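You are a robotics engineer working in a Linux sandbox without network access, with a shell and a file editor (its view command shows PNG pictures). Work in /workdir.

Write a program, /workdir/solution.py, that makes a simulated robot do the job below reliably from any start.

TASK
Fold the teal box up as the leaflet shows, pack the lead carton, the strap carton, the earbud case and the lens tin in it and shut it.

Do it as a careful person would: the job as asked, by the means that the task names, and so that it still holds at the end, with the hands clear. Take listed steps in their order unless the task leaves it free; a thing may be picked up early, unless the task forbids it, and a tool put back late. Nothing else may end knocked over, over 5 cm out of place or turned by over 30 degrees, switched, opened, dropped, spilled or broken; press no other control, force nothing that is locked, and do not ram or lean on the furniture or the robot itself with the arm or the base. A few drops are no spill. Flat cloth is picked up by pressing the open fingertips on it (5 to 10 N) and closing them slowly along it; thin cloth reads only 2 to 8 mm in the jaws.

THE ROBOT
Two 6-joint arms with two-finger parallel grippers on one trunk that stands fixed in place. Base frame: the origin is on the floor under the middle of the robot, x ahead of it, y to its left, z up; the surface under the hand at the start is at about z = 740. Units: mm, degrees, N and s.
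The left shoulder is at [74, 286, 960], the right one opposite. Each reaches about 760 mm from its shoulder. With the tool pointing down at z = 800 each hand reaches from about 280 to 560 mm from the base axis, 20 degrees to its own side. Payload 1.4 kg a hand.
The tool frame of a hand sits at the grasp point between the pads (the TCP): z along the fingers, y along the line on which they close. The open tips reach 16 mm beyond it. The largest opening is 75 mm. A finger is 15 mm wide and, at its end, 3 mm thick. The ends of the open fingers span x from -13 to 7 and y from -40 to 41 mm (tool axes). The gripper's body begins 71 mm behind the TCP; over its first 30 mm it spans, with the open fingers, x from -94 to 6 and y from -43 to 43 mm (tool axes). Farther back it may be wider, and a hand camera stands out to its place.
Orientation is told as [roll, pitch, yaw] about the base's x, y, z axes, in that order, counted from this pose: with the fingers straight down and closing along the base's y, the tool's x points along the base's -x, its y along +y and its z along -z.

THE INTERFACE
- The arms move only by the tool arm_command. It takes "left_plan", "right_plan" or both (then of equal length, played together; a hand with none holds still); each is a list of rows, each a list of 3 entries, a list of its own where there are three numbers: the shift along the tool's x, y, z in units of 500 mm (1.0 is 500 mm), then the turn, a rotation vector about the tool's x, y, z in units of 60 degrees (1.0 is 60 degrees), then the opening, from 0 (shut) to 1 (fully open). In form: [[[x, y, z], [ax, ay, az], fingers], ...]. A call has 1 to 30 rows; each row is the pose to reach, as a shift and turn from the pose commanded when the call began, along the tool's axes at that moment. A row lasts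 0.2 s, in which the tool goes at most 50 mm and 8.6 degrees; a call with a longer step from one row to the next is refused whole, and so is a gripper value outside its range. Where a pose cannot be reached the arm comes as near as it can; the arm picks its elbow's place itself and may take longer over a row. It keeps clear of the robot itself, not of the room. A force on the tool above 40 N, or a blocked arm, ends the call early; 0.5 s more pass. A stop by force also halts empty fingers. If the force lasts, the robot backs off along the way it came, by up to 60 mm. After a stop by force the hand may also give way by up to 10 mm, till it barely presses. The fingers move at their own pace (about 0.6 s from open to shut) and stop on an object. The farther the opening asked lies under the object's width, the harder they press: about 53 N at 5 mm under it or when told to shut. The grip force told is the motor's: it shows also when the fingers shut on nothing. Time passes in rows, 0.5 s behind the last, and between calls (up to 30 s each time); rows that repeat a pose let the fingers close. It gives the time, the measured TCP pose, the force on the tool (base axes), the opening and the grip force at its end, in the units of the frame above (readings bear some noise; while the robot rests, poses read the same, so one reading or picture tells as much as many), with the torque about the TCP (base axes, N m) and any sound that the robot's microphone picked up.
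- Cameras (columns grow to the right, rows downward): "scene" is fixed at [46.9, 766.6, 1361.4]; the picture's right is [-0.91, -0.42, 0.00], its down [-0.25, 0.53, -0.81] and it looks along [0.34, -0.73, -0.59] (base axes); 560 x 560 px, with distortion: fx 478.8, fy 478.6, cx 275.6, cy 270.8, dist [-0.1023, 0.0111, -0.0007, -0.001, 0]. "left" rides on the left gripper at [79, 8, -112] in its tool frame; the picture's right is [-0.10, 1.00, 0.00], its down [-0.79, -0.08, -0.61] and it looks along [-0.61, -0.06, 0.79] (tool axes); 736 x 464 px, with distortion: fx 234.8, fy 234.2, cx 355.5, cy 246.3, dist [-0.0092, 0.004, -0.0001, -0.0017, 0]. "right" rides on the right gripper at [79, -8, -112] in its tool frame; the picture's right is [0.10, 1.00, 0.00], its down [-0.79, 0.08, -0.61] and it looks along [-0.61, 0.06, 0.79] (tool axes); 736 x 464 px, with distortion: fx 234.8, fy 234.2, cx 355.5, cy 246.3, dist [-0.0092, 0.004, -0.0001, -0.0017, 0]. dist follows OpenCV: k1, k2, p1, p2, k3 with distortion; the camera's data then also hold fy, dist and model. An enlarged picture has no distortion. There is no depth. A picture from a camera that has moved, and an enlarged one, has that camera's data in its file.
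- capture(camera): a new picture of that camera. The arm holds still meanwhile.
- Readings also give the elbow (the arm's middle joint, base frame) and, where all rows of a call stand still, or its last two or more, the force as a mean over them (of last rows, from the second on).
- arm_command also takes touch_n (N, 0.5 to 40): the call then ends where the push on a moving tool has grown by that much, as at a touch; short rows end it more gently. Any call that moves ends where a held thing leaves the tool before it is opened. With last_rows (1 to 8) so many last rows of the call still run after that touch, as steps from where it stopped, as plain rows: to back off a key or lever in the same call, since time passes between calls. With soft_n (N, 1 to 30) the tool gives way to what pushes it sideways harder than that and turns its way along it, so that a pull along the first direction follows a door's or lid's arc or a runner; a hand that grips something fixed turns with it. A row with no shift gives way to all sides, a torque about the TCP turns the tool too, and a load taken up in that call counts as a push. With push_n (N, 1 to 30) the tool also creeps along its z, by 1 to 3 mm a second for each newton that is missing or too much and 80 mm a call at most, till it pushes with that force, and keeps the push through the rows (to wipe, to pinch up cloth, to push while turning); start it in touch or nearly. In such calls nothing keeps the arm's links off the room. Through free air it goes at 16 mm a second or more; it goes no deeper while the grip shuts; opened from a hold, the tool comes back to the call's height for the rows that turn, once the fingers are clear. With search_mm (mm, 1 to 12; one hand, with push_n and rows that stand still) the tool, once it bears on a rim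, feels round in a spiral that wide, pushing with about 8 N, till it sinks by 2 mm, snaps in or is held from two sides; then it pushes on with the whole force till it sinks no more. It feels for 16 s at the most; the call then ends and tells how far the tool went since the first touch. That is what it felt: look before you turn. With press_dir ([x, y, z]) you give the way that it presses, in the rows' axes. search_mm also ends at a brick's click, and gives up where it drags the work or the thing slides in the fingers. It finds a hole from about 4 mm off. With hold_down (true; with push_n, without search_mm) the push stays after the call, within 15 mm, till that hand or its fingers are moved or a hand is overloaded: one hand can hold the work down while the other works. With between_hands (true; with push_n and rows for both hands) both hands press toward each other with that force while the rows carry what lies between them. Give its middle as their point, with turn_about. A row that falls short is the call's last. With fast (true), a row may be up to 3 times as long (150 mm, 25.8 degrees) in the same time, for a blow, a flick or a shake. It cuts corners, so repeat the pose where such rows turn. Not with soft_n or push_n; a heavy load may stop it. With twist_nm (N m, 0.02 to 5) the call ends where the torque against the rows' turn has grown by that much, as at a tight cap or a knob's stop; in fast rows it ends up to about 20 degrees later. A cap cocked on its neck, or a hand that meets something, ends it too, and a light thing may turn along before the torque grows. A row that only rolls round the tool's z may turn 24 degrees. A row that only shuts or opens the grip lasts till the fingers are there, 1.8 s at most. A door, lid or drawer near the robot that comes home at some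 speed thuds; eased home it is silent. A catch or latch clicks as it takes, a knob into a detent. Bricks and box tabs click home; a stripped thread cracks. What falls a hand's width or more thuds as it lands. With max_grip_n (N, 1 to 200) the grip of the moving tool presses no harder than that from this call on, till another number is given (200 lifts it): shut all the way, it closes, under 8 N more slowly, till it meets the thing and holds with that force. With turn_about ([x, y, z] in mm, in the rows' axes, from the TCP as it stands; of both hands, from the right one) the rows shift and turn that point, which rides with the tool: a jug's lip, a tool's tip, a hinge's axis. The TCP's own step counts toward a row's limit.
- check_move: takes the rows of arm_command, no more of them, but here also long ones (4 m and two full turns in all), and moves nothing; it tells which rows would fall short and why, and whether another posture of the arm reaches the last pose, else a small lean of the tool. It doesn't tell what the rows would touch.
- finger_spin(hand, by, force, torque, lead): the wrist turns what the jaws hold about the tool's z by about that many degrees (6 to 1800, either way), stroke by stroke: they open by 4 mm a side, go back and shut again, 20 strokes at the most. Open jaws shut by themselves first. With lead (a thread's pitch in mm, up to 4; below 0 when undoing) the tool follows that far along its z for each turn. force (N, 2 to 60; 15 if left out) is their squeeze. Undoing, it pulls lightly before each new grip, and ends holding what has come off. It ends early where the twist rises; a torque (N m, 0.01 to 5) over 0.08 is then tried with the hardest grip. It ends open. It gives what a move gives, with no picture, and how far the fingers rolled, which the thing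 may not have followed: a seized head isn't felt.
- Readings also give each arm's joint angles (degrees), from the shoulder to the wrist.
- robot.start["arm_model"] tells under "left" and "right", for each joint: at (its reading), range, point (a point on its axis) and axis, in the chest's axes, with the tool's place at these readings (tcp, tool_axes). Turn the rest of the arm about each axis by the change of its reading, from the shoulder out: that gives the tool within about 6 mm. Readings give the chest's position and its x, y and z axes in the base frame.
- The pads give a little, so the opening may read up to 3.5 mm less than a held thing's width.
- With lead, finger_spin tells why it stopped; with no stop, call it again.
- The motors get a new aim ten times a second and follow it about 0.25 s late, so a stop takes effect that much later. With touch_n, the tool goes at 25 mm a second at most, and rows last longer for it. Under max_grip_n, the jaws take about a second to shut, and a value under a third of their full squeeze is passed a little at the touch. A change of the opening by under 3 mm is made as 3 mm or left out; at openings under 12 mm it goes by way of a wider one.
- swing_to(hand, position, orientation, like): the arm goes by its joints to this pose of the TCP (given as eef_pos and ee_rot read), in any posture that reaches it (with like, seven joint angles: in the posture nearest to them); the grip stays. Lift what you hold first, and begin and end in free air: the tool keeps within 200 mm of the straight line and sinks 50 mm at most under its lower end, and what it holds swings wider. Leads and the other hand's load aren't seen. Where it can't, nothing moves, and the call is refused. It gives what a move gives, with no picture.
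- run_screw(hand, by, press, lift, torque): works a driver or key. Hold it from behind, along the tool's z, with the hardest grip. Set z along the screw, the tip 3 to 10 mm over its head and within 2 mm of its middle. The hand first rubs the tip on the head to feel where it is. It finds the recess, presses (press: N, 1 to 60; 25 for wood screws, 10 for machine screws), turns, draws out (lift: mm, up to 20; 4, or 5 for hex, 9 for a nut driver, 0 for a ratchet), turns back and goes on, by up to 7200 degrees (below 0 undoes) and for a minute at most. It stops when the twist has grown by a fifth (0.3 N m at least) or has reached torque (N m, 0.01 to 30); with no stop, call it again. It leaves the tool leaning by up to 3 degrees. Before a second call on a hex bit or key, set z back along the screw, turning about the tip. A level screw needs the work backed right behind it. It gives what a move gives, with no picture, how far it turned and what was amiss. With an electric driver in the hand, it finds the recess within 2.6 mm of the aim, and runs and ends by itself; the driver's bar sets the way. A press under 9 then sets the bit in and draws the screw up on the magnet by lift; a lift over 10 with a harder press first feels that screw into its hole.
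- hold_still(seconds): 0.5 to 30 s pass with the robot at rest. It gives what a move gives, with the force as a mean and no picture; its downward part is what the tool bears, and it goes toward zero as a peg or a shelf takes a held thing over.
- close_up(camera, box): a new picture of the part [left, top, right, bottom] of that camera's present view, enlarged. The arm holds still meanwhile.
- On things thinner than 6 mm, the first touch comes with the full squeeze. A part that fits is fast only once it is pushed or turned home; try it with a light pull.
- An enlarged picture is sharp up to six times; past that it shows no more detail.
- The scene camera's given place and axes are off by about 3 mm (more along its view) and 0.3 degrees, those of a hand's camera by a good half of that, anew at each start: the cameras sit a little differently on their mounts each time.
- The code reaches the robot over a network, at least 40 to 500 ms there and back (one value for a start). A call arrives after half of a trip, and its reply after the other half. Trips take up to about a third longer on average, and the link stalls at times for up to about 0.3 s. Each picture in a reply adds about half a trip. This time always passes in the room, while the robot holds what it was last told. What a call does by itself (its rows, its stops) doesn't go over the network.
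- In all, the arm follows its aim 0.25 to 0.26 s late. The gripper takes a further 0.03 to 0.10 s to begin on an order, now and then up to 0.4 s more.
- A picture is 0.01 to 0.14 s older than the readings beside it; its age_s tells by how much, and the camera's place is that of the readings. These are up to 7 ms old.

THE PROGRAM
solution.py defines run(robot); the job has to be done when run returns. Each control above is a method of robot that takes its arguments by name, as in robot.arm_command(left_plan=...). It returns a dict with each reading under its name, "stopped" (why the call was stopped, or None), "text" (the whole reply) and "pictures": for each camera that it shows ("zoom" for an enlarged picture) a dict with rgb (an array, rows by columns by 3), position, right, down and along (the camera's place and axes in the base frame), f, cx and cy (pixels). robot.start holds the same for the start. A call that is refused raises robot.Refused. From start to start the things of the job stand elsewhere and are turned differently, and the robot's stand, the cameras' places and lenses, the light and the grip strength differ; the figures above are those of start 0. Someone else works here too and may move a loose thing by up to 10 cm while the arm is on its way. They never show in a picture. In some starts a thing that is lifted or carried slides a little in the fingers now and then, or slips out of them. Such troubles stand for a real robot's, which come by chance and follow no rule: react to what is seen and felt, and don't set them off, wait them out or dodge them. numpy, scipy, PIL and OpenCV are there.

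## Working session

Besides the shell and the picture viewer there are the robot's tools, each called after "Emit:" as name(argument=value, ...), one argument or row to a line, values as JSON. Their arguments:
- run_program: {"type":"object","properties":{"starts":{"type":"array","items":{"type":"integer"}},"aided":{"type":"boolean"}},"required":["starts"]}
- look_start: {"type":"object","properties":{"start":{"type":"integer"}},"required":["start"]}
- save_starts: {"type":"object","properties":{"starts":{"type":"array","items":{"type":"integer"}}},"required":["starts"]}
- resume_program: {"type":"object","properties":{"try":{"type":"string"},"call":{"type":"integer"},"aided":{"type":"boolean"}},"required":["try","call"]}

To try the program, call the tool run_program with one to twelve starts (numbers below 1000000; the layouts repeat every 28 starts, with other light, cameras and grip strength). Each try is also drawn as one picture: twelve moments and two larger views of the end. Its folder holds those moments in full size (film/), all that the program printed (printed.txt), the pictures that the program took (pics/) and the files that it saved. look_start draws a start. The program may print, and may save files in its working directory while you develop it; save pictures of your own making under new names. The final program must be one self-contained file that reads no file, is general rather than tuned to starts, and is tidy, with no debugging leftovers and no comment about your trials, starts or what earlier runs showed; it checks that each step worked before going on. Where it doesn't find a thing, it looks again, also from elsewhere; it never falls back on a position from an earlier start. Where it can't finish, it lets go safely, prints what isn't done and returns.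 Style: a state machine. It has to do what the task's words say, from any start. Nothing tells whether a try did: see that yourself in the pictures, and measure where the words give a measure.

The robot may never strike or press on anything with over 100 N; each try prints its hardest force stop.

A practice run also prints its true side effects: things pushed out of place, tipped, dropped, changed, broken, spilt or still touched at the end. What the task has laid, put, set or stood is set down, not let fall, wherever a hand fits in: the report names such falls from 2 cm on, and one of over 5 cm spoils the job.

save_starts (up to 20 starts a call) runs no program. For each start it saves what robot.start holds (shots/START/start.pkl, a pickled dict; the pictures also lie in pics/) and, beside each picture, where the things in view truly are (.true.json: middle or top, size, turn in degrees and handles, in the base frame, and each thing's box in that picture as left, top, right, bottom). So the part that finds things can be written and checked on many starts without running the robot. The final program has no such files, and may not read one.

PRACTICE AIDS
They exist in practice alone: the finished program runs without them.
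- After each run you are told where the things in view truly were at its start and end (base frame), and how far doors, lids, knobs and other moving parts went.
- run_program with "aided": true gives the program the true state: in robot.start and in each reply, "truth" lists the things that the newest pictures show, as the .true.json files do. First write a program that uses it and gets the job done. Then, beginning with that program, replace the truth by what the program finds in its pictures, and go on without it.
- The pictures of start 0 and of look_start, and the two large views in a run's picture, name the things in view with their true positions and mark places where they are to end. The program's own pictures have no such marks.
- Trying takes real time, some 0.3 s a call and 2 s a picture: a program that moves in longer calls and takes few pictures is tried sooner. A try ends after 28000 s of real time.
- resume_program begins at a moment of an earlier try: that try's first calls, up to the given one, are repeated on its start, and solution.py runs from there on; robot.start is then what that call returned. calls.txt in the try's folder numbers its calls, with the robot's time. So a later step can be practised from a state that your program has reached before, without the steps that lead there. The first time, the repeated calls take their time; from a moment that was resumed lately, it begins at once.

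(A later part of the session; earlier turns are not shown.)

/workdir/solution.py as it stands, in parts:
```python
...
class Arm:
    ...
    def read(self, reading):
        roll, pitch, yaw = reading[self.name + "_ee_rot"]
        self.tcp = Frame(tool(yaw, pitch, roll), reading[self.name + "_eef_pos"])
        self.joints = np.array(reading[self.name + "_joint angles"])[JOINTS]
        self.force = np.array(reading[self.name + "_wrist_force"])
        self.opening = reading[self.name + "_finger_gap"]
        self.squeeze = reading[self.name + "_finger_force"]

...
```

```bash
cd /workdir; cat dev/harness.py; cat dev/mk.py; cat dev/o.py; cat dev/l.sh; cat dev/ed.py; cat dev/dryall.sh
```

```text
import pickle,io
np.set_printoptions(precision=1,suppress=True,linewidth=160)
TN={'front':'front wall','top':'wall top','inner':'inner wall','back':'back wall','flap':'lid flap','left wing':'left lid wing','right wing':'right lid wing'}
def tname(n): return 'teal box '+TN.get(n,n)
def short(n): return ''.join(w[0] for w in n.split()).upper() if ' ' in n else n
def fmt(a,lim=1.5): return ' '.join(f'{short(k)}={v:.0f}' for k,v in a.items() if abs(v)>lim)
def jerr(h,r):
    try: a=getattr(DEV,h); q=np.array(r[h+'_joint angles'])[JOINTS]; return f'q={q.round().astype(int)} e={q-a.aim}'
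    except NameError: return ''
class Spy:
    """counts calls and keeps the truth"""
    def __init__(s,robot,n=0):
        s.robot=robot; s.start=robot.start; s.Refused=robot.Refused; s.n=n; s.truth={}; s.last=robot.start; s.clock=0; s.note(robot.start)
    def note(s,r):
        if r.get('truth'):
            s.fresh={t['name']:t for t in r['truth']}; s.truth.update(s.fresh)
    def __getattr__(s,k):
        def f(**a):
            r=getattr(s.robot,k)(**a); s.n+=1; s.last=r; s.clock=r.get('clock',s.clock); s.note(r); s.log(k,a,r); return r
        return f
    def log(s,k,a,r):
        if k!='arm_command': return
        with open('log.txt','a') as f:
            for h in HANDS:
                if h+'_plan' in a: f.write(f"{s.n} {h[0]} n={len(a[h+'_plan'])} p={r[h+'_eef_pos']} r={r[h+'_ee_rot']} F={r[h+'_wrist_force']} g={r[h+'_finger_gap']},{r[h+'_finger_force']} {jerr(h,r)} {r['stopped'] or ''} {[l for l in r['text'].splitlines() if 'sound' in l or 'heard' in l] or ''}\n")
    def angles(s): return {n:s.truth.get(tname(n),{}).get('now',0.) for n in HINGES}
    def seen(s): return {n:s.fresh[tname(n)]['now'] for n in HINGES if tname(n) in s.fresh}
    def pose(s):
        b=s.truth['teal box']; return Frame.on_table(*b['centre'][:2],b['yaw'])
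def dump(o):
    if isinstance(o,dict): return {k:dump(v) for k,v in o.items()}
    if type(o).__name__ in('Frame','Arm','Chain'): return ('OBJ',type(o).__name__,dump(o.__dict__))
    return o
def undump(o):
    if isinstance(o,dict): return {k:undump(v) for k,v in o.items()}
    if isinstance(o,tuple) and len(o)==3 and isinstance(o[0],str) and o[0]=='OBJ':
        c=globals()[o[1]]; x=c.__new__(c); x.__dict__.update(undump(o[2])); return x
    return o
def draw(picture,pose,angles,name=None):
    im=cv2.resize(((picture.rgb[...,::-1]/255.)**.8*255).astype(np.uint8),None,fx=2,fy=2,interpolation=cv2.INTER_CUBIC)
    rim=visible_rim(picture,panel_frames(pose,angles)); o=find_edges(picture,rim,2)
    for p,d in zip(rim.pixels,o): cv2.circle(im,tuple(np.round((p*2+.5)*8).astype(int)),12,(0,255,255) if abs(d)<1.2 else (0,0,255),-1,cv2.LINE_AA,3)
    if name: cv2.imwrite(name,im)
    return im
def note(*a): print('    ',*[np.round(x,1) if not isinstance(x,str) else x for x in a])
class Dev(Bench):
    def __init__(s,robot):
        if STATE:
            d=undump(pickle.loads(STATE)); spy=Spy(robot,d.pop('n')); spy.truth={**d.pop('truth'),**spy.truth}
            s.arms=Arms.__new__(Arms); s.arms.robot=spy; s.__dict__.update(d); s.arms.left,s.arms.right=s.left,s.right; s.left.chain.low[2]=s.right.chain.low[2]=30; s.arms.clicks=d.get('clicks',0); s.__dict__.setdefault('things',{}); s.__dict__.setdefault('packed',set()); s.__dict__.setdefault('edge',195); s.scene=Picture(dict(s.scene,rgb=np.zeros((560,560,3),np.uint8)))
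        else:
            spy=Spy(robot); Bench.__init__(s,spy); 
        s.spy=spy; global DEV; DEV=s
    def mark(s,name=''):
        d={k:v for k,v in s.__dict__.items() if k not in('spy','arms')}; d['scene']={k:v for k,v in s.scene.data.items() if k!='rgb'}
        pickle.dump(dump(dict(d,n=s.spy.n,truth=s.spy.truth,clicks=s.arms.clicks,state=name)),open(f'state_{s.spy.n}.pkl','wb')); print(f'== {name} [{s.spy.n}] t={s.spy.clock:.0f}')
    def tell(s):
        b=s.spy.truth.get('teal box')
        return f"{fmt({k:v for k,v in s.spy.seen().items() if k in SHOWN})} {np.array(b['centre']).astype(int)} {b['yaw']} {b.get('tilt') or ''}" if b else ''
    def look(s,arm,ranges={},**k):
        global measure_box
        real=measure_box; box={}
        def spy(P,*a):
            f=real(P,*a); box['f']=f; draw(P,f.pose,f.angles,f'fit_{s.spy.n:03d}.jpg')
            pickle.dump(dump(dict(data=P.data,pose=a[0],angles=a[1],ranges=a[2],truth=s.spy.angles(),fresh=s.spy.seen())),open(f'look_{s.spy.n:03d}.pkl','wb')); return f
        measure_box=spy
        try: return Bench.look(s,arm,ranges,**k)
        finally:
            measure_box=real; f=box.get('f')
            if f and (ranges or VERBOSE or f.share<.55): print(f'[{s.spy.n}] {arm.name[0]} {f.matched} {f.share:.2f}',fmt({n:f.angles[n] for n in ranges},-1),'| true',fmt({k:v for k,v in s.spy.seen().items() if k in ranges},-1) if f.share>=.55 else s.tell())
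    def locate(s,ranges={}):
        global measure_box
        real=measure_box; box={}
        def spy(P,*a):
            f=real(P,*a); box['f']=f; draw(P,f.pose,f.angles,f'fit_{s.spy.n:03d}.jpg')
            pickle.dump(dump(dict(data=P.data,pose=a[0],angles=a[1],ranges=a[2],truth=s.spy.angles(),fresh=s.spy.seen())),open(f'look_{s.spy.n:03d}.pkl','wb')); return f
        measure_box=spy
        try: return Bench.locate(s,ranges)
        finally:
            measure_box=real; f=box.get('f')
            if f and s.spy.truth:
                T=s.spy.pose(); e=(s.box.t-T.t)[:2]; ey=wrap(s.box.yaw-T.yaw); wrong={k:v-s.angles[k] for k,v in s.spy.seen().items()}
                print(f'[{s.spy.n}] S {f.share:.2f}',s.box.t[:2].astype(int),round(s.box.yaw),'err',e.round(),round(ey),fmt({n:f.angles[n] for n in ranges},-1),'| off',fmt(wrong,7))
    def peek(s,say='',arm=None):
        s.arms.picture((arm or s.left).name); print(f'[{s.spy.n}]',say,s.tell())
    def zoom(s,say='',p=(0,0,30),size=380):
        P=s.scene; q=s.box(vec(*p)); c=P.project(q[None])[0]
        h=max(47,size/2*P.focal[0]/P.camera.inverse()(q)[2]); c=np.clip(c,h,560-h)
        s.arms.picture('scene',[c[0]-h,c[1]-h,c[0]+h,c[1]+h]); print(f'[{s.spy.n}]',say,s.tell())
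    def stepwise(s,on=True):
        real=Bench.move
        def move(arm,*way,**o):
            for at in way: real(s,arm,at,**o); s.show(arm)
        s.move=move if on else real.__get__(s)
    def show(s,arm,say=''):
        a,b=arm.tip_in(s.box),arm.aim_in(s.box)
        print(f'   {say} {arm.name[0]} tip',a.t,'err',a.t-b.t,'F',s.box.R.T@arm.force,'gap',arm.opening)
VERBOSE=False; SHOWN=HINGES
_init=Picture.__init__
def _keep(s,data): _init(s,data); s.data=data
Picture.__init__=_keep
def quiet():
    global print
    import builtins
    def print(*a):
        with open('dev.txt','a') as f: builtins.print(*a,file=f)
        if str(a[0]).startswith(('Trouble','Not done','The box')): builtins.print(str(a[0])[:150])
def full(robot,first='find the box',last=None):
    quiet()
    G=Dev(robot)
    if STATE: first=first or G.state
    def wrap_(name,st):
        def act(b): b.mark(name); st.action(b)
        return st._replace(action=act,then=None if name==last else st.then)
    for k in STATES: STATES[k]=wrap_(k,STATES[k])
    carry_out(G,first); G.mark('end'); return G
import sys,glob
st=None
if len(sys.argv)>2:
    st=open(glob.glob(f'runs/{int(sys.argv[2]):03d}_*/state_{sys.argv[3]}.pkl')[0],'rb').read()
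src='\n\n\n'.join(open(f).read().strip('\n') for f in sorted(glob.glob('src/[a-y]_*.py')))+f'\nSTATE={st!r}\n'+open('dev/harness.py').read()+open(f'dev/{sys.argv[1]}.py').read()
open('solution.py','w').write(src)
"""python3 dev/o.py try start [from-state-substring] [n lines]"""
import sys,glob
d=glob.glob(f'/workdir/runs/{int(sys.argv[1]):03d}_start{sys.argv[2]}')[0]
L=open(d+'/dev.txt').read().splitlines()
if len(sys.argv)>3 and sys.argv[3]: L=L[next((i for i,l in enumerate(L) if sys.argv[3] in l),0):]
if len(sys.argv)>4: L=L[:int(sys.argv[4])]
print('\n'.join(l[:170] for l in L if not l.startswith(('     seen','     sight'))))
# l.sh try start from to
awk -v a=$3 -v b=$4 '$1>=a && $1<=b' runs/$1_start$2/log.txt | sed 's/, /,/g; s/ e=\[[^]]*\]//; s/(the readings.*//' | cut -c1-170
def sub(p,*pairs):
    p='/workdir/'+p; s=open(p).read()
    for a,b in pairs:
        assert a in s,(p,a)
        s=s.replace(a,b)
    open(p,'w').write(s)
def cut(p,a,b,new):
    p='/workdir/'+p; s=open(p).read(); i=s.index(a); j=s.index(b,i+1) if b else len(s)
    open(p,'w').write(s[:i]+new+s[j:])
(python3 dev/dry.py -q 0 1 2 3 4 5 6 7 8 9 10 11 12 13 > tmp/d1.txt 2>&1 & python3 dev/dry.py -q 14 15 16 17 18 19 20 21 22 23 24 25 26 27 > tmp/d2.txt 2>&1; wait; cat tmp/d1.txt tmp/d2.txt | sed 's/lead8 stra8 earb8 lens14/./')
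```

```bash
cd /workdir; python3 dev/mk.py full; python3 -c "import ast;ast.parse(open('solution.py').read())"
```

```text
(no output)
```

Emit:
run_program(
  starts=[26,0,1,21,4,6],
  aided=true,
)

```text
start 26: the program ran to its end; ended at 1485 s after 728 calls; force stops 0; side effects: none; picture: runs/104_start26/film.png
truly, at the start (base frame, mm): teal box middle [451.0, 101.0, 741.0], turned 1.0 degrees; lead carton middle [348.0, -240.0, 750.0], turned 31.0 degrees; teal box inside top [451.0, 102.0, 743.0], turned 1.0 degrees; strap carton middle [307.0, -84.0, 748.0], turned 18.0 degrees; earbud case middle [502.0, -375.0, 750.0], turned 60.0 degrees; lens tin middle [497.0, -198.0, 749.0], turned 52.0 degrees; teal box left front ear middle [331.0, -5.0, 741.0], turned to -0.0 degrees (shut 90.0, open 0.0); teal box left side middle [328.0, 98.0, 741.0], turned to 0.0 degrees (shut 90.0, open 0.0); teal box front wall middle [454.0, -3.0, 741.0], turned to -0.0 degrees (shut 90.0, open 0.0); teal box left back ear middle [326.0, 200.0, 741.0], turned to 0.0 degrees (shut 90.0, open 0.0); teal box wall top middle [455.0, -32.0, 741.0], turned to -0.0 degrees (shut 90.0, open 0.0); teal box inner wall middle [455.0, -62.0, 741.0], turned to -0.0 degrees (shut 90.0, open 0.0); teal box back wall middle [449.0, 204.0, 741.0], turned to -0.0 degrees (shut 90.0, open 0.0); yellow lead middle [337.0, -535.0, 742.0]; small yellow plug middle [457.0, -511.0, 744.0], turned -90.0 degrees; teal box left lid wing middle [334.0, 302.0, 741.0], turned to 0.0 degrees (shut 90.0, open 0.0)
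truly, at the end (base frame, mm): teal box middle [423.0, -46.0, 741.0], turned 1.0 degrees
truly, parts that move: teal box left front ear turns from 90 (shut) to 0 (open) degrees: -0 at the start, -35 to 149.7 on the way, 89.6 at the end; teal box left side turns from 90 (shut) to 0 (open) degrees: 0 at the start, 0 to 150.4 on the way, 89.7 at the end; teal box front wall turns from 90 (shut) to 0 (open) degrees: -0 at the start, -2.8 to 90.6 on the way, 89.6 at the end; teal box left back ear turns from 90 (shut) to 0 (open) degrees: 0 at the start, -35.4 to 149.1 on the way, 89.5 at the end; teal box wall top turns from 90 (shut) to 0 (open) degrees: -0 at the start, -1 to 88.6 on the way, 78.5 at the end; teal box inner wall turns from 90 (shut) to 0 (open) degrees: -0 at the start, -0 to 125.8 on the way, 100.7 at the end; teal box back wall turns from 90 (shut) to 0 (open) degrees: -0 at the start, -1.9 to 90.5 on the way, 87.8 at the end; teal box left lid wing turns from 90 (shut) to 0 (open) degrees: 0 at the start, 0 to 148.2 on the way, 88.1 at the end
Trouble in 'fold the far side wall': the right side wall does not stand.
Trouble in 'turn the back ears in': the left hand has not got the card between its pads.
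Trouble in 'raise the back wall': the left hand does not see the box as expected.
Trouble in 'fold the far wing': the left hand does not see the box as expected.
The box is folded, packed and shut.

start 0: the program ran to its end; ended at 1664 s after 748 calls; force stops 0; side effects: none; picture: runs/104_start0/film.png
truly, at the start (base frame, mm): teal box middle [411.0, 96.0, 741.0], turned 8.0 degrees; lead carton middle [417.0, -174.0, 750.0], turned 153.0 degrees; teal box inside top [411.0, 98.0, 743.0], turned 8.0 degrees; strap carton middle [302.0, -185.0, 748.0], turned 4.0 degrees; earbud case middle [382.0, -249.0, 750.0], turned 7.0 degrees; lens tin middle [555.0, -209.0, 749.0], turned -145.0 degrees; teal box left side middle [289.0, 79.0, 741.0], turned to 0.0 degrees (shut 90.0, open 0.0); teal box left front ear middle [303.0, -22.0, 741.0], turned to -0.0 degrees (shut 90.0, open 0.0); teal box left back ear middle [275.0, 181.0, 741.0], turned to 0.0 degrees (shut 90.0, open 0.0); teal box front wall middle [425.0, -6.0, 741.0], turned to -0.0 degrees (shut 90.0, open 0.0); teal box wall top middle [429.0, -36.0, 741.0], turned to -0.0 degrees (shut 90.0, open 0.0); teal box back wall middle [397.0, 199.0, 741.0], turned to -0.0 degrees (shut 90.0, open 0.0); teal box inner wall middle [434.0, -65.0, 741.0], turned to -0.0 degrees (shut 90.0, open 0.0); teal box left lid wing middle [271.0, 283.0, 741.0], turned to 0.0 degrees (shut 90.0, open 0.0); teal box lid middle [383.0, 296.0, 741.0], turned to 0.0 degrees (shut 90.0, open 0.0); teal box right side middle [533.0, 113.0, 741.0], turned to 0.0 degrees (shut 90.0, open 0.0)
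truly, at the end (base frame, mm): teal box middle [452.0, -229.0, 741.0], turned -10.0 degrees; lead carton middle [485.0, -260.0, 753.0], turned 169.0 degrees; teal box inside top [452.0, -227.0, 743.0], turned -10.0 degrees; strap carton middle [406.0, -249.0, 751.0], turned -10.0 degrees; earbud case middle [420.0, -195.0, 753.0], turned -9.0 degrees; lens tin middle [497.0, -205.0, 752.0], turned -119.0 degrees
truly, parts that move: teal box left side turns from 90 (shut) to 0 (open) degrees: 0 at the start, 0 to 144.5 on the way, 88.8 at the end; teal box left front ear turns from 90 (shut) to 0 (open) degrees: -0 at the start, -19.3 to 149.3 on the way, 89.6 at the end; teal box left back ear turns from 90 (shut) to 0 (open) degrees: 0 at the start, -19.5 to 149.3 on the way, 87.7 at the end; teal box front wall turns from 90 (shut) to 0 (open) degrees: -0 at the start, -2.4 to 90.6 on the way, 89.7 at the end; teal box wall top turns from 90 (shut) to 0 (open) degrees: -0 at the start, -0.2 to 87.7 on the way, 74.8 at the end; teal box back wall turns from 90 (shut) to 0 (open) degrees: -0 at the start, -1.8 to 90.5 on the way, 16.8 at the end; teal box inner wall turns from 90 (shut) to 0 (open) degrees: -0 at the start, -0 to 123.4 on the way, 104.2 at the end; teal box left lid wing turns from 90 (shut) to 0 (open) degrees: 0 at the start, 0 to 132.6 on the way, 75.2 at the end
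Trouble in 'turn the front ears in': the right hand has not got the card between its pads.
Trouble in 'raise the back wall': the left hand does not see the box as expected.
Trouble in 'fold the far wing': the left hand does not see the box as expected.
Trouble in 'fold the far wing': the left hand has not got the card between its pads.
Trouble in 'fold the far wing': the left hand has not got the card between its pads.
Trouble in 'shut the lid': the right hand does not see the box as expected.
Trouble in 'shut the lid': the left hand does not see the box as expected.
Trouble in 'shut the lid': the right hand does not see the box as expected.
Trouble in 'shut the lid': the right hand does not see the box as expected.
Trouble in 'shut the lid': the right hand does not see the box as expected.
Not done: shut the lid.

start 1: the program ran to its end; ended at 722 s after 359 calls; force stops 0; side effects: none; picture: runs/104_start1/film.png
truly, at the start (base frame, mm): teal box middle [479.0, 168.0, 742.0], turned 34.0 degrees; lead carton middle [446.0, -254.0, 750.0], turned -37.0 degrees; teal box inside top [478.0, 170.0, 743.0], turned 34.0 degrees; strap carton middle [332.0, -99.0, 748.0], turned 152.0 degrees; earbud case middle [475.0, -332.0, 750.0], turned 178.0 degrees; lens tin middle [476.0, -134.0, 749.0], turned 157.0 degrees; teal box left back ear middle [319.0, 185.0, 742.0], turned to -0.0 degrees (shut 90.0, open 0.0); teal box left side middle [376.0, 100.0, 742.0], turned to -0.0 degrees (shut 90.0, open 0.0); teal box left lid wing middle [271.0, 275.0, 741.0], turned to 0.0 degrees (shut 90.0, open 0.0); teal box left front ear middle [434.0, 15.0, 742.0], turned to -0.0 degrees (shut 90.0, open 0.0); teal box back wall middle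 [421.0, 254.0, 742.0], turned to -0.1 degrees (shut 90.0, open 0.0); teal box lid middle [366.0, 335.0, 741.0], turned to 0.1 degrees (shut 90.0, open 0.0); teal box front wall middle [536.0, 82.0, 742.0], turned to 0.0 degrees (shut 90.0, open 0.0); teal box wall top middle [553.0, 58.0, 742.0], turned to -0.0 degrees (shut 90.0, open 0.0); teal box inner wall middle [569.0, 33.0, 742.0], turned to 0.0 degrees (shut 90.0, open 0.0); yellow lead middle [387.0, -485.0, 742.0]
truly, at the end (base frame, mm): teal box middle [368.0, 66.0, 742.0], turned -18.0 degrees; lead carton middle [446.0, -254.0, 750.0], turned -37.0 degrees; teal box inside top [368.0, 68.0, 743.0], turned -18.0 degrees; strap carton middle [287.0, -236.0, 748.0], turned -180.0 degrees; earbud case middle [475.0, -332.0, 750.0], turned 178.0 degrees; lens tin middle [353.0, -235.0, 749.0], turned -136.0 degrees
truly, parts that move: teal box left back ear turns from 90 (shut) to 0 (open) degrees: -0 at the start, -29.9 to 150 on the way, 88 at the end; teal box left side turns from 90 (shut) to 0 (open) degrees: -0 at the start, -0 to 148.8 on the way, 89.1 at the end; teal box left lid wing turns from 90 (shut) to 0 (open) degrees: 0 at the start, 0 to 0.1 on the way, 0.1 at the end; teal box left front ear turns from 90 (shut) to 0 (open) degrees: -0 at the start, -29.5 to 149.1 on the way, 87.5 at the end; teal box back wall turns from 90 (shut) to 0 (open) degrees: -0.1 at the start, -2.7 to 0.7 on the way, -0 at the end; teal box lid turns from 90 (shut) to 0 (open) degrees: 0.1 at the start, -0.3 to 2 on the way, 0 at the end; teal box front wall turns from 90 (shut) to 0 (open) degrees: 0 at the start, -2.4 to 2.1 on the way, 0 at the end; teal box wall top turns from 90 (shut) to 0 (open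) degrees: -0 at the start, -0.1 to 0.5 on the way, -0.1 at the end
Trouble in 'fold the near side wall': a move ended early: stopped in row 4 (left hand): the held thing left the tool; the commanded pose is now the me
Trouble in 'fold the far side wall': a move ended early: stopped in row 4 (left hand): the held thing left the tool; the commanded pose is now the mea
Trouble in 'turn the front ears in': the right hand has not got the card between its pads.
Trouble in 'turn the back ears in': the left hand has not got the card between its pads.
Trouble in 'turn the back ears in': the left hand cannot reach the right back ear.
Trouble in 'turn the back ears in': the left hand cannot reach the right back ear.
Trouble in 'turn the back ears in': the left hand cannot reach the right back ear.
Trouble in 'turn the back ears in': the left hand cannot reach the right back ear.
Not done: turn the back ears in, fold the front wall, lock the front wall, crease the back wall, raise the back wall, fold the near wing, fold the far

start 21: the program ran to its end; ended at 391 s after 179 calls; force stops 1, the hardest at 40 N; side effects: none; picture: runs/104_start21/film.png
truly, at the start (base frame, mm): teal box middle [425.0, 74.0, 742.0], turned -12.0 degrees; lead carton middle [290.0, -280.0, 750.0], turned 10.0 degrees; teal box inside top [426.0, 76.0, 743.0], turned -12.0 degrees; strap carton middle [261.0, -156.0, 748.0], turned -124.0 degrees; earbud case middle [482.0, -197.0, 750.0], turned -115.0 degrees; lens tin middle [395.0, -191.0, 749.0], turned 164.0 degrees; teal box left side middle [305.0, 98.0, 742.0], turned to -0.0 degrees (shut 90.0, open 0.0); teal box left front ear middle [284.0, -2.0, 742.0], turned to -0.0 degrees (shut 90.0, open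 0.0); teal box inner wall middle [393.0, -85.0, 742.0], turned to 0.0 degrees (shut 90.0, open 0.0); teal box left back ear middle [325.0, 199.0, 742.0], turned to -0.0 degrees (shut 90.0, open 0.0); small yellow plug middle [457.0, -461.0, 744.0], turned -90.0 degrees; teal box wall top middle [399.0, -57.0, 742.0], turned to -0.0 degrees (shut 90.0, open 0.0); teal box front wall middle [405.0, -27.0, 742.0], turned to 0.0 degrees (shut 90.0, open 0.0); yellow lead middle [337.0, -485.0, 742.0]; large yellow plug middle [458.0, -509.0, 744.0], turned -90.0 degrees; teal box back wall middle [446.0, 175.0, 742.0], turned to -0.1 degrees (shut 90.0, open 0.0)
truly, at the end (base frame, mm): teal box middle [368.0, 46.0, 741.0], turned -14.0 degrees; lead carton middle [290.0, -280.0, 750.0], turned 10.0 degrees; teal box inside top [368.0, 48.0, 743.0], turned -14.0 degrees; strap carton middle [383.0, -245.0, 748.0], turned 175.0 degrees; earbud case middle [376.0, -302.0, 750.0], turned 175.0 degrees; lens tin middle [290.0, -350.0, 749.0], turned -106.0 degrees
truly, parts that move: teal box left side turns from 90 (shut) to 0 (open) degrees: -0 at the start, -0 to 13 on the way, 10.5 at the end; teal box left front ear turns from 90 (shut) to 0 (open) degrees: -0 at the start, -0 to 0.2 on the way, 0.2 at the end; teal box inner wall turns from 90 (shut) to 0 (open) degrees: 0 at the start, 0 to 0 on the way, -0 at the end; teal box left back ear turns from 90 (shut) to 0 (open) degrees: -0 at the start, -0 to 0.3 on the way, 0.2 at the end; teal box wall top turns from 90 (shut) to 0 (open) degrees: -0 at the start, -0.1 to -0 on the way, -0.1 at the end; teal box front wall turns from 90 (shut) to 0 (open) degrees: 0 at the start, 0 to 0.5 on the way, 0.1 at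 the end; teal box back wall turns from 90 (shut) to 0 (open) degrees: -0.1 at the start, -0.1 to 0.3 on the way, 0 at the end; teal box right front ear turns from 90 (shut) to 0 (open) degrees: -0 at the start, -0 to 0.2 on the way, 0.2 at the end
Trouble in 'fold the near side wall': a move ended early: stopped in row 18 (left hand): the force on the tool passed its limit at 40 N (the readings 
Trouble in 'fold the near side wall': a move ended early: left hand out of reach, approached as far as the arm can: row 15 (row 15: the arm would meet
Trouble in 'fold the near side wall': a move ended early: left hand out of reach, approached as far as the arm can: row 1 (row 1: the arm would meet t
Trouble in 'fold the near side wall': a move ended early: left hand out of reach, approached as far as the arm can: row 2 (row 2: the arm would meet t
Trouble in 'fold the near side wall': a move ended early: left hand out of reach, approached as far as the arm can: row 3 (row 3: the arm would meet t
Not done: fold the near side wall, fold the far side wall, turn the front ears in, turn the back ears in, fold the front wall, lock the front wall, cr

start 4: the program ran to its end; ended at 1373 s after 621 calls; force stops 2, the hardest at 42 N; side effects: none; picture: runs/104_start4/film.png
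truly, at the start (base frame, mm): teal box middle [455.0, 130.0, 741.0], turned 7.0 degrees; lead carton middle [529.0, -162.0, 750.0], turned -53.0 degrees; teal box inside top [455.0, 132.0, 743.0], turned 7.0 degrees; strap carton middle [489.0, -53.0, 751.0], turned -91.0 degrees; earbud case middle [391.0, -218.0, 750.0], turned -175.0 degrees; lens tin middle [615.0, -84.0, 749.0], turned 29.0 degrees; teal box left side middle [333.0, 114.0, 741.0], turned to 0.0 degrees (shut 90.0, open 0.0); teal box left front ear middle [346.0, 13.0, 741.0], turned to -0.0 degrees (shut 90.0, open 0.0); teal box left back ear middle [320.0, 216.0, 741.0], turned to 0.0 degrees (shut 90.0, open 0.0); teal box front wall middle [468.0, 28.0, 741.0], turned to -0.0 degrees (shut 90.0, open 0.0); teal box wall top middle [472.0, -2.0, 741.0], turned to -0.0 degrees (shut 90.0, open 0.0); teal box back wall middle [442.0, 232.0, 741.0], turned to 0.0 degrees (shut 90.0, open 0.0); teal box inner wall middle [476.0, -31.0, 741.0], turned to 0.0 degrees (shut 90.0, open 0.0); teal box left lid wing middle [318.0, 319.0, 741.0], turned to 0.0 degrees (shut 90.0, open 0.0); teal box right side middle [577.0, 146.0, 741.0], turned to -0.0 degrees (shut 90.0, open 0.0); teal box lid middle [429.0, 330.0, 741.0], turned to 0.0 degrees (shut 90.0, open 0.0)
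truly, at the end (base frame, mm): teal box middle [393.0, 24.0, 742.0], turned -5.0 degrees; lead carton middle [338.0, -294.0, 750.0], turned 176.0 degrees; teal box inside top [393.0, 26.0, 743.0], turned -5.0 degrees; strap carton middle [467.0, -236.0, 748.0], turned -178.0 degrees; earbud case middle [391.0, -218.0, 750.0], turned -175.0 degrees; lens tin middle [407.0, -310.0, 749.0], turned 16.0 degrees
truly, parts that move: teal box left side turns from 90 (shut) to 0 (open) degrees: 0 at the start, 0 to 160.7 on the way, 91.1 at the end; teal box left front ear turns from 90 (shut) to 0 (open) degrees: -0 at the start, -77.2 to 147.2 on the way, 88.2 at the end; teal box left back ear turns from 90 (shut) to 0 (open) degrees: 0 at the start, -77.1 to 150.3 on the way, 87.7 at the end; teal box front wall turns from 90 (shut) to 0 (open) degrees: -0 at the start, -1.7 to 90.6 on the way, 74.4 at the end; teal box wall top turns from 90 (shut) to 0 (open) degrees: -0 at the start, -2.5 to 70.8 on the way, 21.6 at the end; teal box back wall turns from 90 (shut) to 0 (open) degrees: 0 at the start, -1.4 to 4.8 on the way, -0 at the end; teal box inner wall turns from 90 (shut) to 0 (open) degrees: 0 at the start, 0 to 127.7 on the way, 73.6 at the end; teal box left lid wing turns from 90 (shut) to 0 (open) degrees: 0 at the start, 0 to 0.2 on the way, 0.2 at the end
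Trouble in 'turn the front ears in': the right hand does not see the box as expected.
Trouble in 'fold the front wall': the right hand has not got the card between its pads.
Trouble in 'lock the front wall': a move ended early: stopped in row 16 (right hand): the arm was blocked; the commanded pose is now the measured one.
Trouble in 'lock the front wall': a move ended early: stopped in row 11 (right hand): the force on the tool passed its limit at 40 N (the readings are
Trouble in 'lock the front wall': a move ended early: stopped in row 16 (right hand): the arm was blocked (hand on something outside); the commanded p
Trouble in 'lock the front wall': a move ended early: stopped in row 16 (right hand): the arm was blocked; the commanded pose is now the measured one.
Trouble in 'lock the front wall': a move ended early: stopped in row 16 (right hand): the force on the tool passed its limit at 42 N (the readings are
Not done: lock the front wall, crease the back wall, raise the back wall, fold the near wing, fold the far wing, fold the flap, pack the things, shut

start 6: the program ran to its end; ended at 606 s after 282 calls; force stops 0; side effects: none; picture: runs/104_start6/film.png
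truly, at the start (base frame, mm): teal box middle [526.0, 80.0, 741.0], turned 18.0 degrees; lead carton middle [549.0, -358.0, 750.0], turned 5.0 degrees; teal box inside top [525.0, 81.0, 743.0], turned 18.0 degrees; strap carton middle [432.0, -143.0, 748.0], turned -178.0 degrees; earbud case middle [495.0, -219.0, 750.0], turned 13.0 degrees; lens tin middle [621.0, -219.0, 749.0], turned 92.0 degrees; teal box left back ear middle [378.0, 140.0, 741.0], turned to 0.0 degrees (shut 90.0, open 0.0); teal box left side middle [409.0, 42.0, 741.0], turned to 0.0 degrees (shut 90.0, open 0.0); teal box left front ear middle [440.0, -55.0, 741.0], turned to -0.0 degrees (shut 90.0, open 0.0); teal box left lid wing middle [357.0, 240.0, 741.0], turned to 0.0 degrees (shut 90.0, open 0.0); teal box back wall middle [495.0, 178.0, 741.0], turned to -0.0 degrees (shut 90.0, open 0.0); teal box lid middle [465.0, 272.0, 741.0], turned to 0.0 degrees (shut 90.0, open 0.0); teal box inner wall middle [576.0, -75.0, 741.0], turned to -0.0 degrees (shut 90.0, open 0.0); teal box wall top middle [567.0, -47.0, 741.0], turned to -0.0 degrees (shut 90.0, open 0.0); teal box front wall middle [557.0, -19.0, 741.0], turned to -0.0 degrees (shut 90.0, open 0.0); teal box lid flap middle [436.0, 361.0, 741.0], turned to 0.0 degrees (shut 90.0, open 0.0)
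truly, at the end (base frame, mm): teal box middle [389.0, 23.0, 742.0], turned -8.0 degrees; lead carton middle [549.0, -358.0, 750.0], turned 5.0 degrees; teal box inside top [389.0, 25.0, 743.0], turned -8.0 degrees; strap carton middle [462.0, -295.0, 748.0], turned -178.0 degrees; earbud case middle [396.0, -366.0, 750.0], turned 3.0 degrees; lens tin middle [621.0, -219.0, 749.0], turned 92.0 degrees
truly, parts that move: teal box left back ear turns from 90 (shut) to 0 (open) degrees: 0 at the start, -23.5 to 0.2 on the way, -10.3 at the end; teal box left side turns from 90 (shut) to 0 (open) degrees: 0 at the start, 0 to 146.3 on the way, 87.1 at the end; teal box left front ear turns from 90 (shut) to 0 (open) degrees: -0 at the start, -23.2 to 0.1 on the way, -10.1 at the end; teal box left lid wing turns from 90 (shut) to 0 (open) degrees: 0 at the start, 0 to 0 on the way, 0 at the end; teal box back wall turns from 90 (shut) to 0 (open) degrees: -0 at the start, -1.3 to 1.9 on the way, -0.1 at the end; teal box lid turns from 90 (shut) to 0 (open) degrees: 0 at the start, -0.2 to 0.4 on the way, 0.1 at the end; teal box inner wall turns from 90 (shut) to 0 (open) degrees: -0 at the start, -0 to -0 on the way, -0 at the end; teal box wall top turns from 90 (shut) to 0 (open) degrees: -0 at the start, -0 to -0 on the way, -0 at the end
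Trouble in 'turn the front ears in': the right hand cannot reach [289. -77. 813.].
Trouble in 'turn the front ears in': the right hand cannot reach [287. -76. 811.].
Trouble in 'turn the front ears in': the right hand cannot reach [284. -71. 807.].
Trouble in 'turn the front ears in': the right hand cannot reach [289. -77. 812.].
Trouble in 'turn the front ears in': the right hand cannot reach [288. -76. 811.].
Not done: turn the front ears in, turn the back ears in, fold the front wall, lock the front wall, crease the back wall, raise the back wall, fold the
```

```bash
cd /workdir; python3 dev/o.py 104 26
```

```text
== find the box [0] t=0
[3] S 1.00 [443 113] 2 err [-7. 12.] 1  | off 
     edge 191
== fold the near side wall [3] t=5
[5] S 1.00 [443 113] 2 err [-8. 12.] 1  | off 
     picked 35.0 25.6
     picked 44.5 26.9
[56] S 1.00 [394  90] 0 err [-7. 12.] 0  | off 
     squeeze 36 0 9.3 10.7 [-2.1 -0.6 24.7]
     rolled -3.1 16.4 [-2.5  0.  25.3]
[73] l 216 1.00 LS=14 | true LS=14
     side 135 15 0
     taken 11.8 2.0 56.7 [-1.1  1.1  1.3]
[91] l 190 0.86 LS=92 LFE=-2 LBE=-2 | true LS=89 LFE=-15 LBE=-15
== fold the far side wall [91] t=185
[95] S 0.81 [384 148] 30 err [-7. 10.] 0  | off 
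     squeeze 36 0 15.1 9.4 [ 2.7 -1.4 23. ]
     rolled -8.7 0.0 [ 4.2  0.3 15.3]
[113] l 209 0.83 RS=12 | true RS=10
     side 135 15 8
     taken 8.5 2.0 56.9 [4.6 1.3 3.5]
[130] l 210 0.79 RS=71 RFE=-1 RBE=0 | true RS=70 RFE=-1 RBE=-1
Trouble in 'fold the far side wall': the right side wall does not stand.
[140] S 0.90 [371 139] 29 err [-7.  9.] 0 RS=71 RFE=-1 RBE=0 | off 
== fold the far side wall [140] t=299
[142] S 0.90 [370 140] 29 err [-7.  9.] 0  | off 
[146] l 127 0.85 LS=88 | true LS=88
[157] S 0.91 [377 158] 29 err [-7.  9.] 0  | off 
     side 135 15 8
     taken 26 2.0 56.8 [-6.1  0.3  9.4]
[172] l 190 0.72 RS=89 RFE=-9 RBE=-4 | true RS=88 RFE=-10 RBE=-10
== turn the front ears in [172] t=374
[176] S 0.83 [377 148] 29 err [-7.  9.] 0  | off 
[180] l 190 0.76 LS=89 | true LS=88
[191] S 0.92 [361  63] -15 err [-7. 13.] 1  | off 
[200] r 311 0.85 LFE=-15 | true LFE=-15
     left front ear 1.4 87.4
[209] r 192 0.83 LFE=55 | true LFE=50
[213] r 256 0.89 LFE=49 | true LFE=50
     left front ear 55.1 150.0
[222] r 278 0.84 LFE=90 | true LFE=88
[226] r 196 0.99 RFE=-8 | true RFE=-10
     right front ear -12.7 150.0
[236] r 190 0.95 RFE=78 | true RFE=78
== turn the back ears in [236] t=515
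[241] S 0.91 [354  71] -19 err [-7. 13.] 1  | off 
[245] l 138 0.90 LS=91 | true LS=89
[256] S 0.93 [368  60] -15 err [-7. 13.] 0  | off 
[265] l 139 0.85 LBE=1 | true LBE=-15
     left back ear 2.1 150.0
[275] l 337 0.91 LBE=92 | true LBE=87
[279] l 118 0.78 RBE=-14 | true RBE=-10
     right back ear 17.6 17.6
[288] l 107 0.86 RBE=-8 | true RBE=2
[292] l 103 0.88 RBE=-6 | true RBE=2
     right back ear 22.0 22.0
[301] l 140 0.81 RBE=64 | true RBE=7
[305] l 183 0.85 RBE=54 | true RBE=7
Trouble in 'turn the back ears in': the left hand has not got the card between its pads.
[318] S 0.96 [369  59] -15 err [-7. 13.] 0 LBE=91 RBE=6 | off 
== turn the back ears in [318] t=674
[320] S 0.96 [369  59] -15 err [-7. 13.] 0  | off 
[330] l 168 0.76 RBE=5 | true RBE=4
     right back ear 34.0 150.0
[339] l 198 0.93 RBE=91 | true RBE=88
== fold the front wall [339] t=718
[344] S 0.95 [369  59] -15 err [-6. 13.] 0  | off 
[348] l 191 0.77 LS=86 | true LS=84
[358] S 0.99 [376  21] -7 err [-6. 12.] 0  | off 
     squeeze 36 0 9.4 10.0 [-1.1 -0.6 23.2]
     rolled -9.0 0.1 [-3.7 -2.6 20.1]
[375] r 218 0.88 inner=2 | true inner=7
     squeeze 36 0 11.4 8.1 [-0.4  0.  22.8]
     rolled -9.6 0.1 [-6.9 -6.  21.1]
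[393] r 217 0.90 inner=12 | true inner=17
     front 110 8
     taken 13.5 2.0 57.6 [-0.4 -1.   0.3]
[413] r 186 0.75 front=47 inner=33 | true front=49 inner=32
== lock the front wall [413] t=880
     pinched 17.2
     press [-75.3 -75.   21.6] [ 2.2  2.  32.2] 13.2 0
     press [-73.4 -79.1  14.7] [-0.2  1.4 31.8] 12.8 2
     press [-73.4 -79.1  14.7] [-0.2  1.4 31.8] 12.8 2
     press [-73.4 -79.1  14.7] [-0.2  1.4 31.8] 12.8 2
     press [-73.4 -79.1  14.7] [-0.2  1.4 31.8] 12.8 2
== crease the back wall [427] t=915
[432] S 0.87 [378  31] -7 err [-7. 12.] 0  | off 
[444] l 212 0.82 back=29 lid=3 | true back=32
== raise the back wall [444] t=954
[458] l 22 0.33 back=19 | true front=90 top=84 inner=96 LS=89 LFE=90 LBE=87 RS=89 RFE=90 RBE=87 [423 -47 742] 0.0 1
Trouble in 'raise the back wall': the left hand does not see the box as expected.
[469] S 0.84 [417 -36] 0 err [-6. 11.] 0 back=30 lid=-1 | off 
== raise the back wall [469] t=999
[481] l 73 0.88 back=29 | true 
[487] l 94 0.86 back=38 | true 
== fold the near wing [488] t=1045
[493] l 105 0.70 back=37 lid=9 | true 
     left wing 29.3 152.0
[503] l 109 0.58 back=34 lid=4 LW=82 | true LW=87
== fold the far wing [503] t=1082
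[508] l 82 0.46 back=31 lid=10 | true front=90 top=83 inner=98 flap=-8 LS=89 LFE=90 LBE=88 RS=89 RFE=90 [443 -40 741] 32.0 
Trouble in 'fold the far wing': the left hand does not see the box as expected.
[520] S 0.62 [441 -43] 32 err [-1. -3.] 0 back=45 lid=-5 RW=14 | off 
== fold the far wing [520] t=1114
[531] l 81 0.62 back=40 lid=-6 | true 
     right wing 14.0 152.0
[542] l 145 0.75 back=40 lid=-6 RW=96 | true RW=87
== fold the flap [542] t=1169
[547] l 136 0.89 back=40 lid=-5 | true 
[562] S 0.89 [413 -32] 0 err [-5.  7.] 0 back=38 flap=53 | off 
== pack the things [562] t=1213
[564] S 0.91 [413 -31] 0 err [-5.  8.] 0  | off 
     picked 44.8 28.1
     picked 34.8 25.1
     picked 37.5 26.8
     picked 44.5 26.1
== shut the lid [677] t=1385
[681] S 0.83 [413 -28] 0 err [-6. 10.] 0  | off 
[684] l 142 1.00 back=44 | true back=40
[696] r 175 0.95 lid=51 flap=51 | true lid=50 flap=52
[698] r 173 0.98 lid=56 flap=55 | true lid=56 flap=52
[700] r 128 0.96 lid=62 flap=57 | true lid=64 flap=52
[706] r 104 0.90 lid=84 flap=43 | true lid=85 flap=45
[708] r 144 0.92 lid=75 flap=46 | true lid=76 flap=45
[710] r 111 0.85 lid=70 flap=51 | true lid=74 flap=45
[712] r 133 0.93 lid=65 flap=49 | true lid=71 flap=45
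[718] r 104 0.98 lid=73 flap=88 | true lid=78 flap=93
[724] r 137 0.99 lid=94 | true lid=95
[728] S 0.81 [418 -42] 1 err [-5.  4.] 0 lid=88 | off 
The box is folded, packed and shut.
== end [728] t=1484
```

View /workdir/runs/104_start26/film.png

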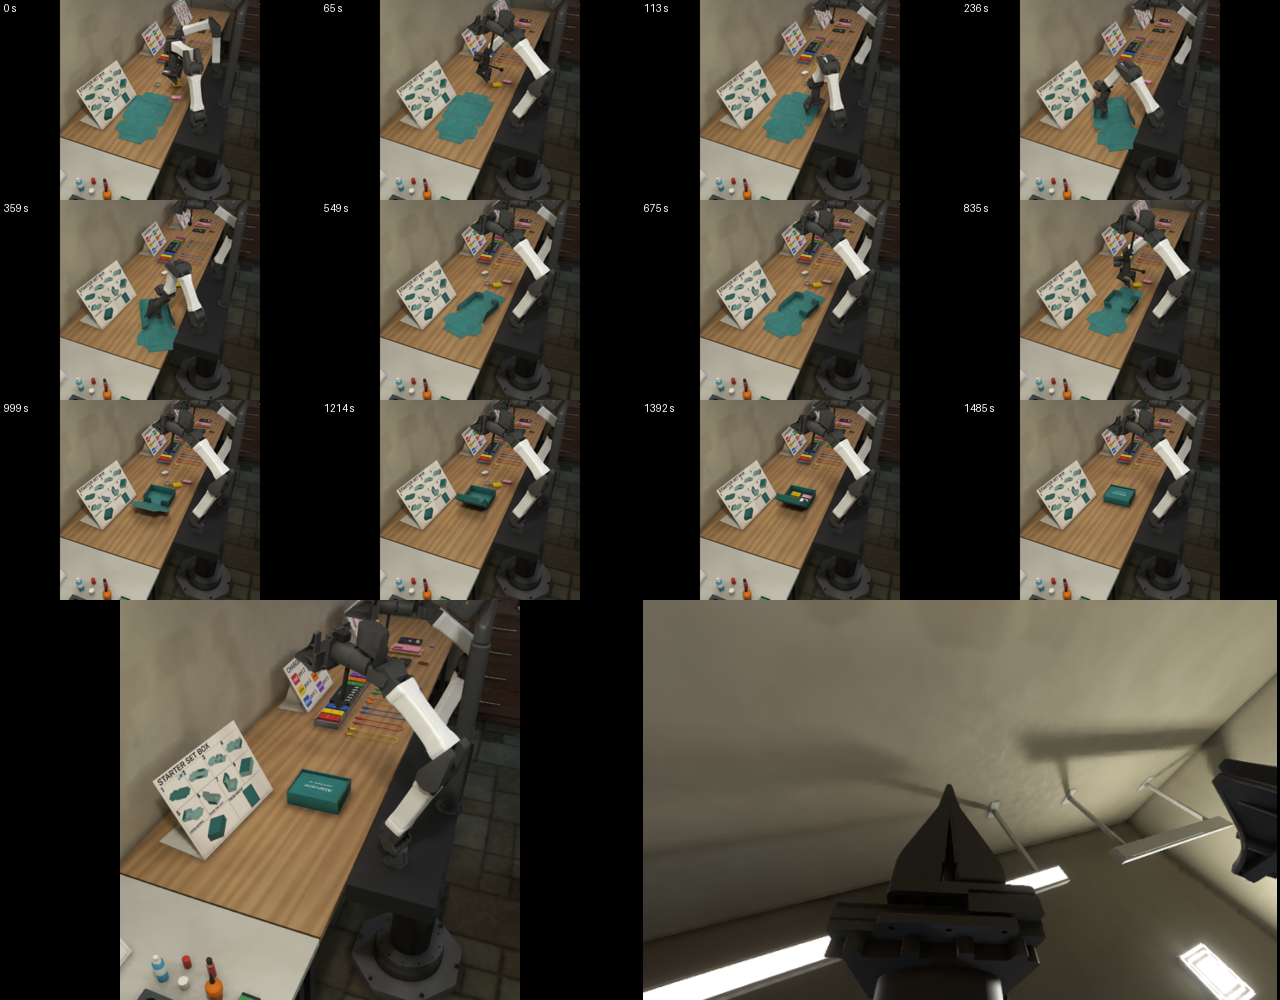

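```bash
cd /workdir; python3 dev/o.py 104 0 'front ears' | cut -c1-150
```

```text
== turn the front ears in [131] t=299
[135] S 0.88 [379 162] 29 err [0. 3.] 0  | off 
[139] l 183 0.92 LS=86 | true LS=86
[150] S 0.94 [369  61] -16 err [2. 4.] 0  | off 
[159] r 284 0.91 LFE=-8 | true LFE=-8
     left front ear 21.9 89.7
[168] r 208 0.90 LFE=58 | true LFE=51
[172] r 250 0.84 LFE=49 | true LFE=51
     left front ear 57.9 150.0
[181] r 299 0.82 LFE=-8 | true LFE=88
[185] r 217 0.74 LFE=17 | true LFE=88
Trouble in 'turn the front ears in': the right hand has not got the card between its pads.
[198] S 0.92 [369  61] -16 err [2. 4.] 0 LFE=93 RFE=-10 | off 
== turn the front ears in [198] t=454
[200] S 0.94 [369  61] -16 err [2. 4.] 0  | off 
[210] r 187 0.98 RFE=-8 | true RFE=-10
     right front ear -10.3 150.0
[220] r 193 0.94 RFE=83 | true RFE=81
== turn the back ears in [220] t=506
[225] S 0.94 [367  63] -17 err [2. 4.] 0  | off 
[235] l 150 0.95 LBE=-4 | true LBE=-8
     left back ear -9.6 150.0
[245] l 323 0.85 LBE=93 | true LBE=88
[249] l 173 0.89 RBE=-11 | true RBE=-10
     right back ear 16.7 24.5
[258] l 145 0.73 RBE=4 | true RBE=10
[262] l 138 0.64 RBE=15 | true RBE=10
     right back ear 18.7 150.0
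[271] l 197 0.94 RBE=90 | true RBE=87
== fold the front wall [271] t=632
[276] S 0.96 [375  61] -19 err [1. 5.] 0  | off 
[280] l 182 0.74 LS=90 | true LS=86
[291] S 0.96 [378  24] -6 err [1. 4.] 0  | off 
     squeeze 36 0 11.3 11.2 [ 1.4 -0.8 23. ]
     rolled -8.0 1.2 [-4.2 -4.4 21.4]
[308] r 213 0.86 inner=6 | true inner=10
     squeeze 36 0 8.0 8.5 [ 1.2 -0.2 22.2]
     rolled -8.7 0.0 [-4.3 -4.  21.6]
[326] r 212 0.87 inner=14 | true inner=18
     front 110 8
     taken 14.7 2.0 52.9 [ 0.4 -0.7  1.3]
[346] r 160 0.66 front=42 inner=39 | true front=44 inner=31
== lock the front wall [346] t=810
     pinched 15.4
     press [-75.  -75.2  18.9] [ 0.1  0.7 31.5] 14.2 0
     press [-75.1 -75.7  16.5] [-0.5  0.5 30.3] 12.6 2
     press [-75.1 -75.7  16.5] [-0.5  0.5 30.3] 12.6 2
     press [-75.1 -75.7  16.5] [-0.5  0.5 30.3] 12.6 2
     press [-75.1 -75.7  16.5] [-0.5  0.5 30.3] 12.6 2
== crease the back wall [360] t=847
[365] S 0.86 [376  23] -7 err [1. 4.] 0  | off 
[377] l 226 0.88 back=31 lid=1 | true back=34
== raise the back wall [377] t=889
[391] l 54 0.47 back=29 | true front=90 top=80 inner=100 LS=89 LFE=90 RS=89 RFE=90 RBE=86 [412 -40 744] 0.0 2
Trouble in 'raise the back wall': the left hand does not see the box as expected.
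[402] S 0.80 [413 -37] 1 err [2. 3.] 1 back=32 lid=-1 | off 
== raise the back wall [402] t=941
[414] l 46 0.68 back=31 | true 
[420] l 46 0.57 back=38 | true 
== fold the near wing [421] t=992
[426] l 97 0.60 back=36 lid=4 | true 
     left wing 30.1 152.0
[436] l 73 0.66 back=35 lid=2 LW=64 | true LW=78
== fold the far wing [436] t=1031
[441] l 28 0.33 back=40 lid=1 | true front=90 top=79 inner=102 flap=-3 LS=89 LFE=90 LBE=88 RS=89 RFE=90 RBE=87 [437 -39 741] 32.0 
Trouble in 'fold the far wing': the left hand does not see the box as expected.
[453] S 0.62 [437 -39] 31 err [ 1. -0.] -1 back=30 lid=8 RW=2 | off 
== fold the far wing [453] t=1065
[464] l 62 0.77 back=32 lid=5 | true 
Trouble in 'fold the far wing': the left hand has not got the card between its pads.
[478] S 0.65 [440 -37] 32 err [ 0. -3.] -2 back=30 lid=0 RW=2 | off 
== fold the far wing [478] t=1123
[489] l 55 0.71 back=32 lid=0 | true 
Trouble in 'fold the far wing': the left hand has not got the card between its pads.
[503] S 0.47 [440 -36] 32 err [-0. -0.] -2 back=40 lid=-6 RW=108 | off 
== fold the far wing [503] t=1179
== fold the flap [503] t=1179
[514] l 97 0.66 back=38 lid=-6 | true 
[529] S 0.71 [428 -45] 3 err [2. 1.] 0 back=23 flap=67 | off 
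== pack the things [529] t=1245
[531] S 0.73 [427 -43] 3 err [2. 2.] 0  | off 
     picked 44.9 30.5
[552] r 71 0.54  | true front=90 top=75 inner=104 back=29 LS=89 LBE=88 RS=89 RFE=90 RBE=86 [426 -46 741] 3.0 
     picked 34.7 30.3
     picked 37.4 26.1
     picked 44.4 26.6
== shut the lid [645] t=1438
[649] S 0.70 [427 -48] 3 err [1. 4.] 0  | off 
[652] l 62 0.72 back=26 | true back=28
[664] r 13 0.11 lid=70 flap=68 | true front=90 top=75 inner=104 back=68 lid=2 LW=78 LBE=88 RFE=90 RBE=88 [ 425 -107  741] 0.0 
Trouble in 'shut the lid': the right hand does not see the box as expected.
[675] S 0.70 [ 424 -109] 1 err [1. 5.] 0 back=41 lid=2 flap=90 | off 
== shut the lid [675] t=1504
[677] S 0.75 [ 425 -112] 0 err [2. 3.] -1  | off 
[691] S 0.84 [419 -50] -1 err [2. 1.] 0  | off 
[694] l 32 0.38 back=47 | true back=41 flap=60 LS=89 LW=78 LFE=90 LBE=88 RS=89 RBE=87 [418 -51 741] -1.0 
Trouble in 'shut the lid': the left hand does not see the box as expected.
[703] S 0.76 [420 -50] -1 err [2. 0.] 0 back=82 lid=96 flap=90 | off 
== shut the lid [703] t=1560
[705] S 0.78 [420 -50] -1 err [2. 0.] 0  | off 
[708] l 92 0.57 back=83 | true back=23
[712] r 15 0.12  | true front=90 top=75 inner=104 back=15 lid=-2 flap=78 LS=89 LW=75 LFE=90 LBE=88 [ 452 -227  741] -11.0 
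Trouble in 'shut the lid': the right hand does not see the box as expected.
[722] S 0.25 [ 480 -114] 81 err [ 28. 114.] 91 back=49 lid=96 flap=86 | off 
== shut the lid [722] t=1606
[724] S 0.26 [ 477 -114] 80 err [ 25. 115.] 90  | off 
[727] r 39 0.17  | true top=75 inner=104 back=17 lid=-2 flap=61 LBE=88 RS=89 RFE=90 RBE=86 [ 452 -229  741] -10.0 
Trouble in 'shut the lid': the right hand does not see the box as expected.
[736] S 0.26 [ 488 -117] 80 err [ 36. 111.] 90 back=41 lid=100 flap=84 | off 
== shut the lid [736] t=1634
[738] S 0.20 [ 470 -105] 74 err [ 19. 124.] 84  | off 
[741] r 9 0.05  | true top=75 inner=104 back=17 lid=-2 flap=61 LBE=88 RS=89 RFE=90 RBE=86 [ 452 -229  741] -10.0 
Trouble in 'shut the lid': the right hand does not see the box as expected.
Not done: shut the lid.
== end [748] t=1664
```

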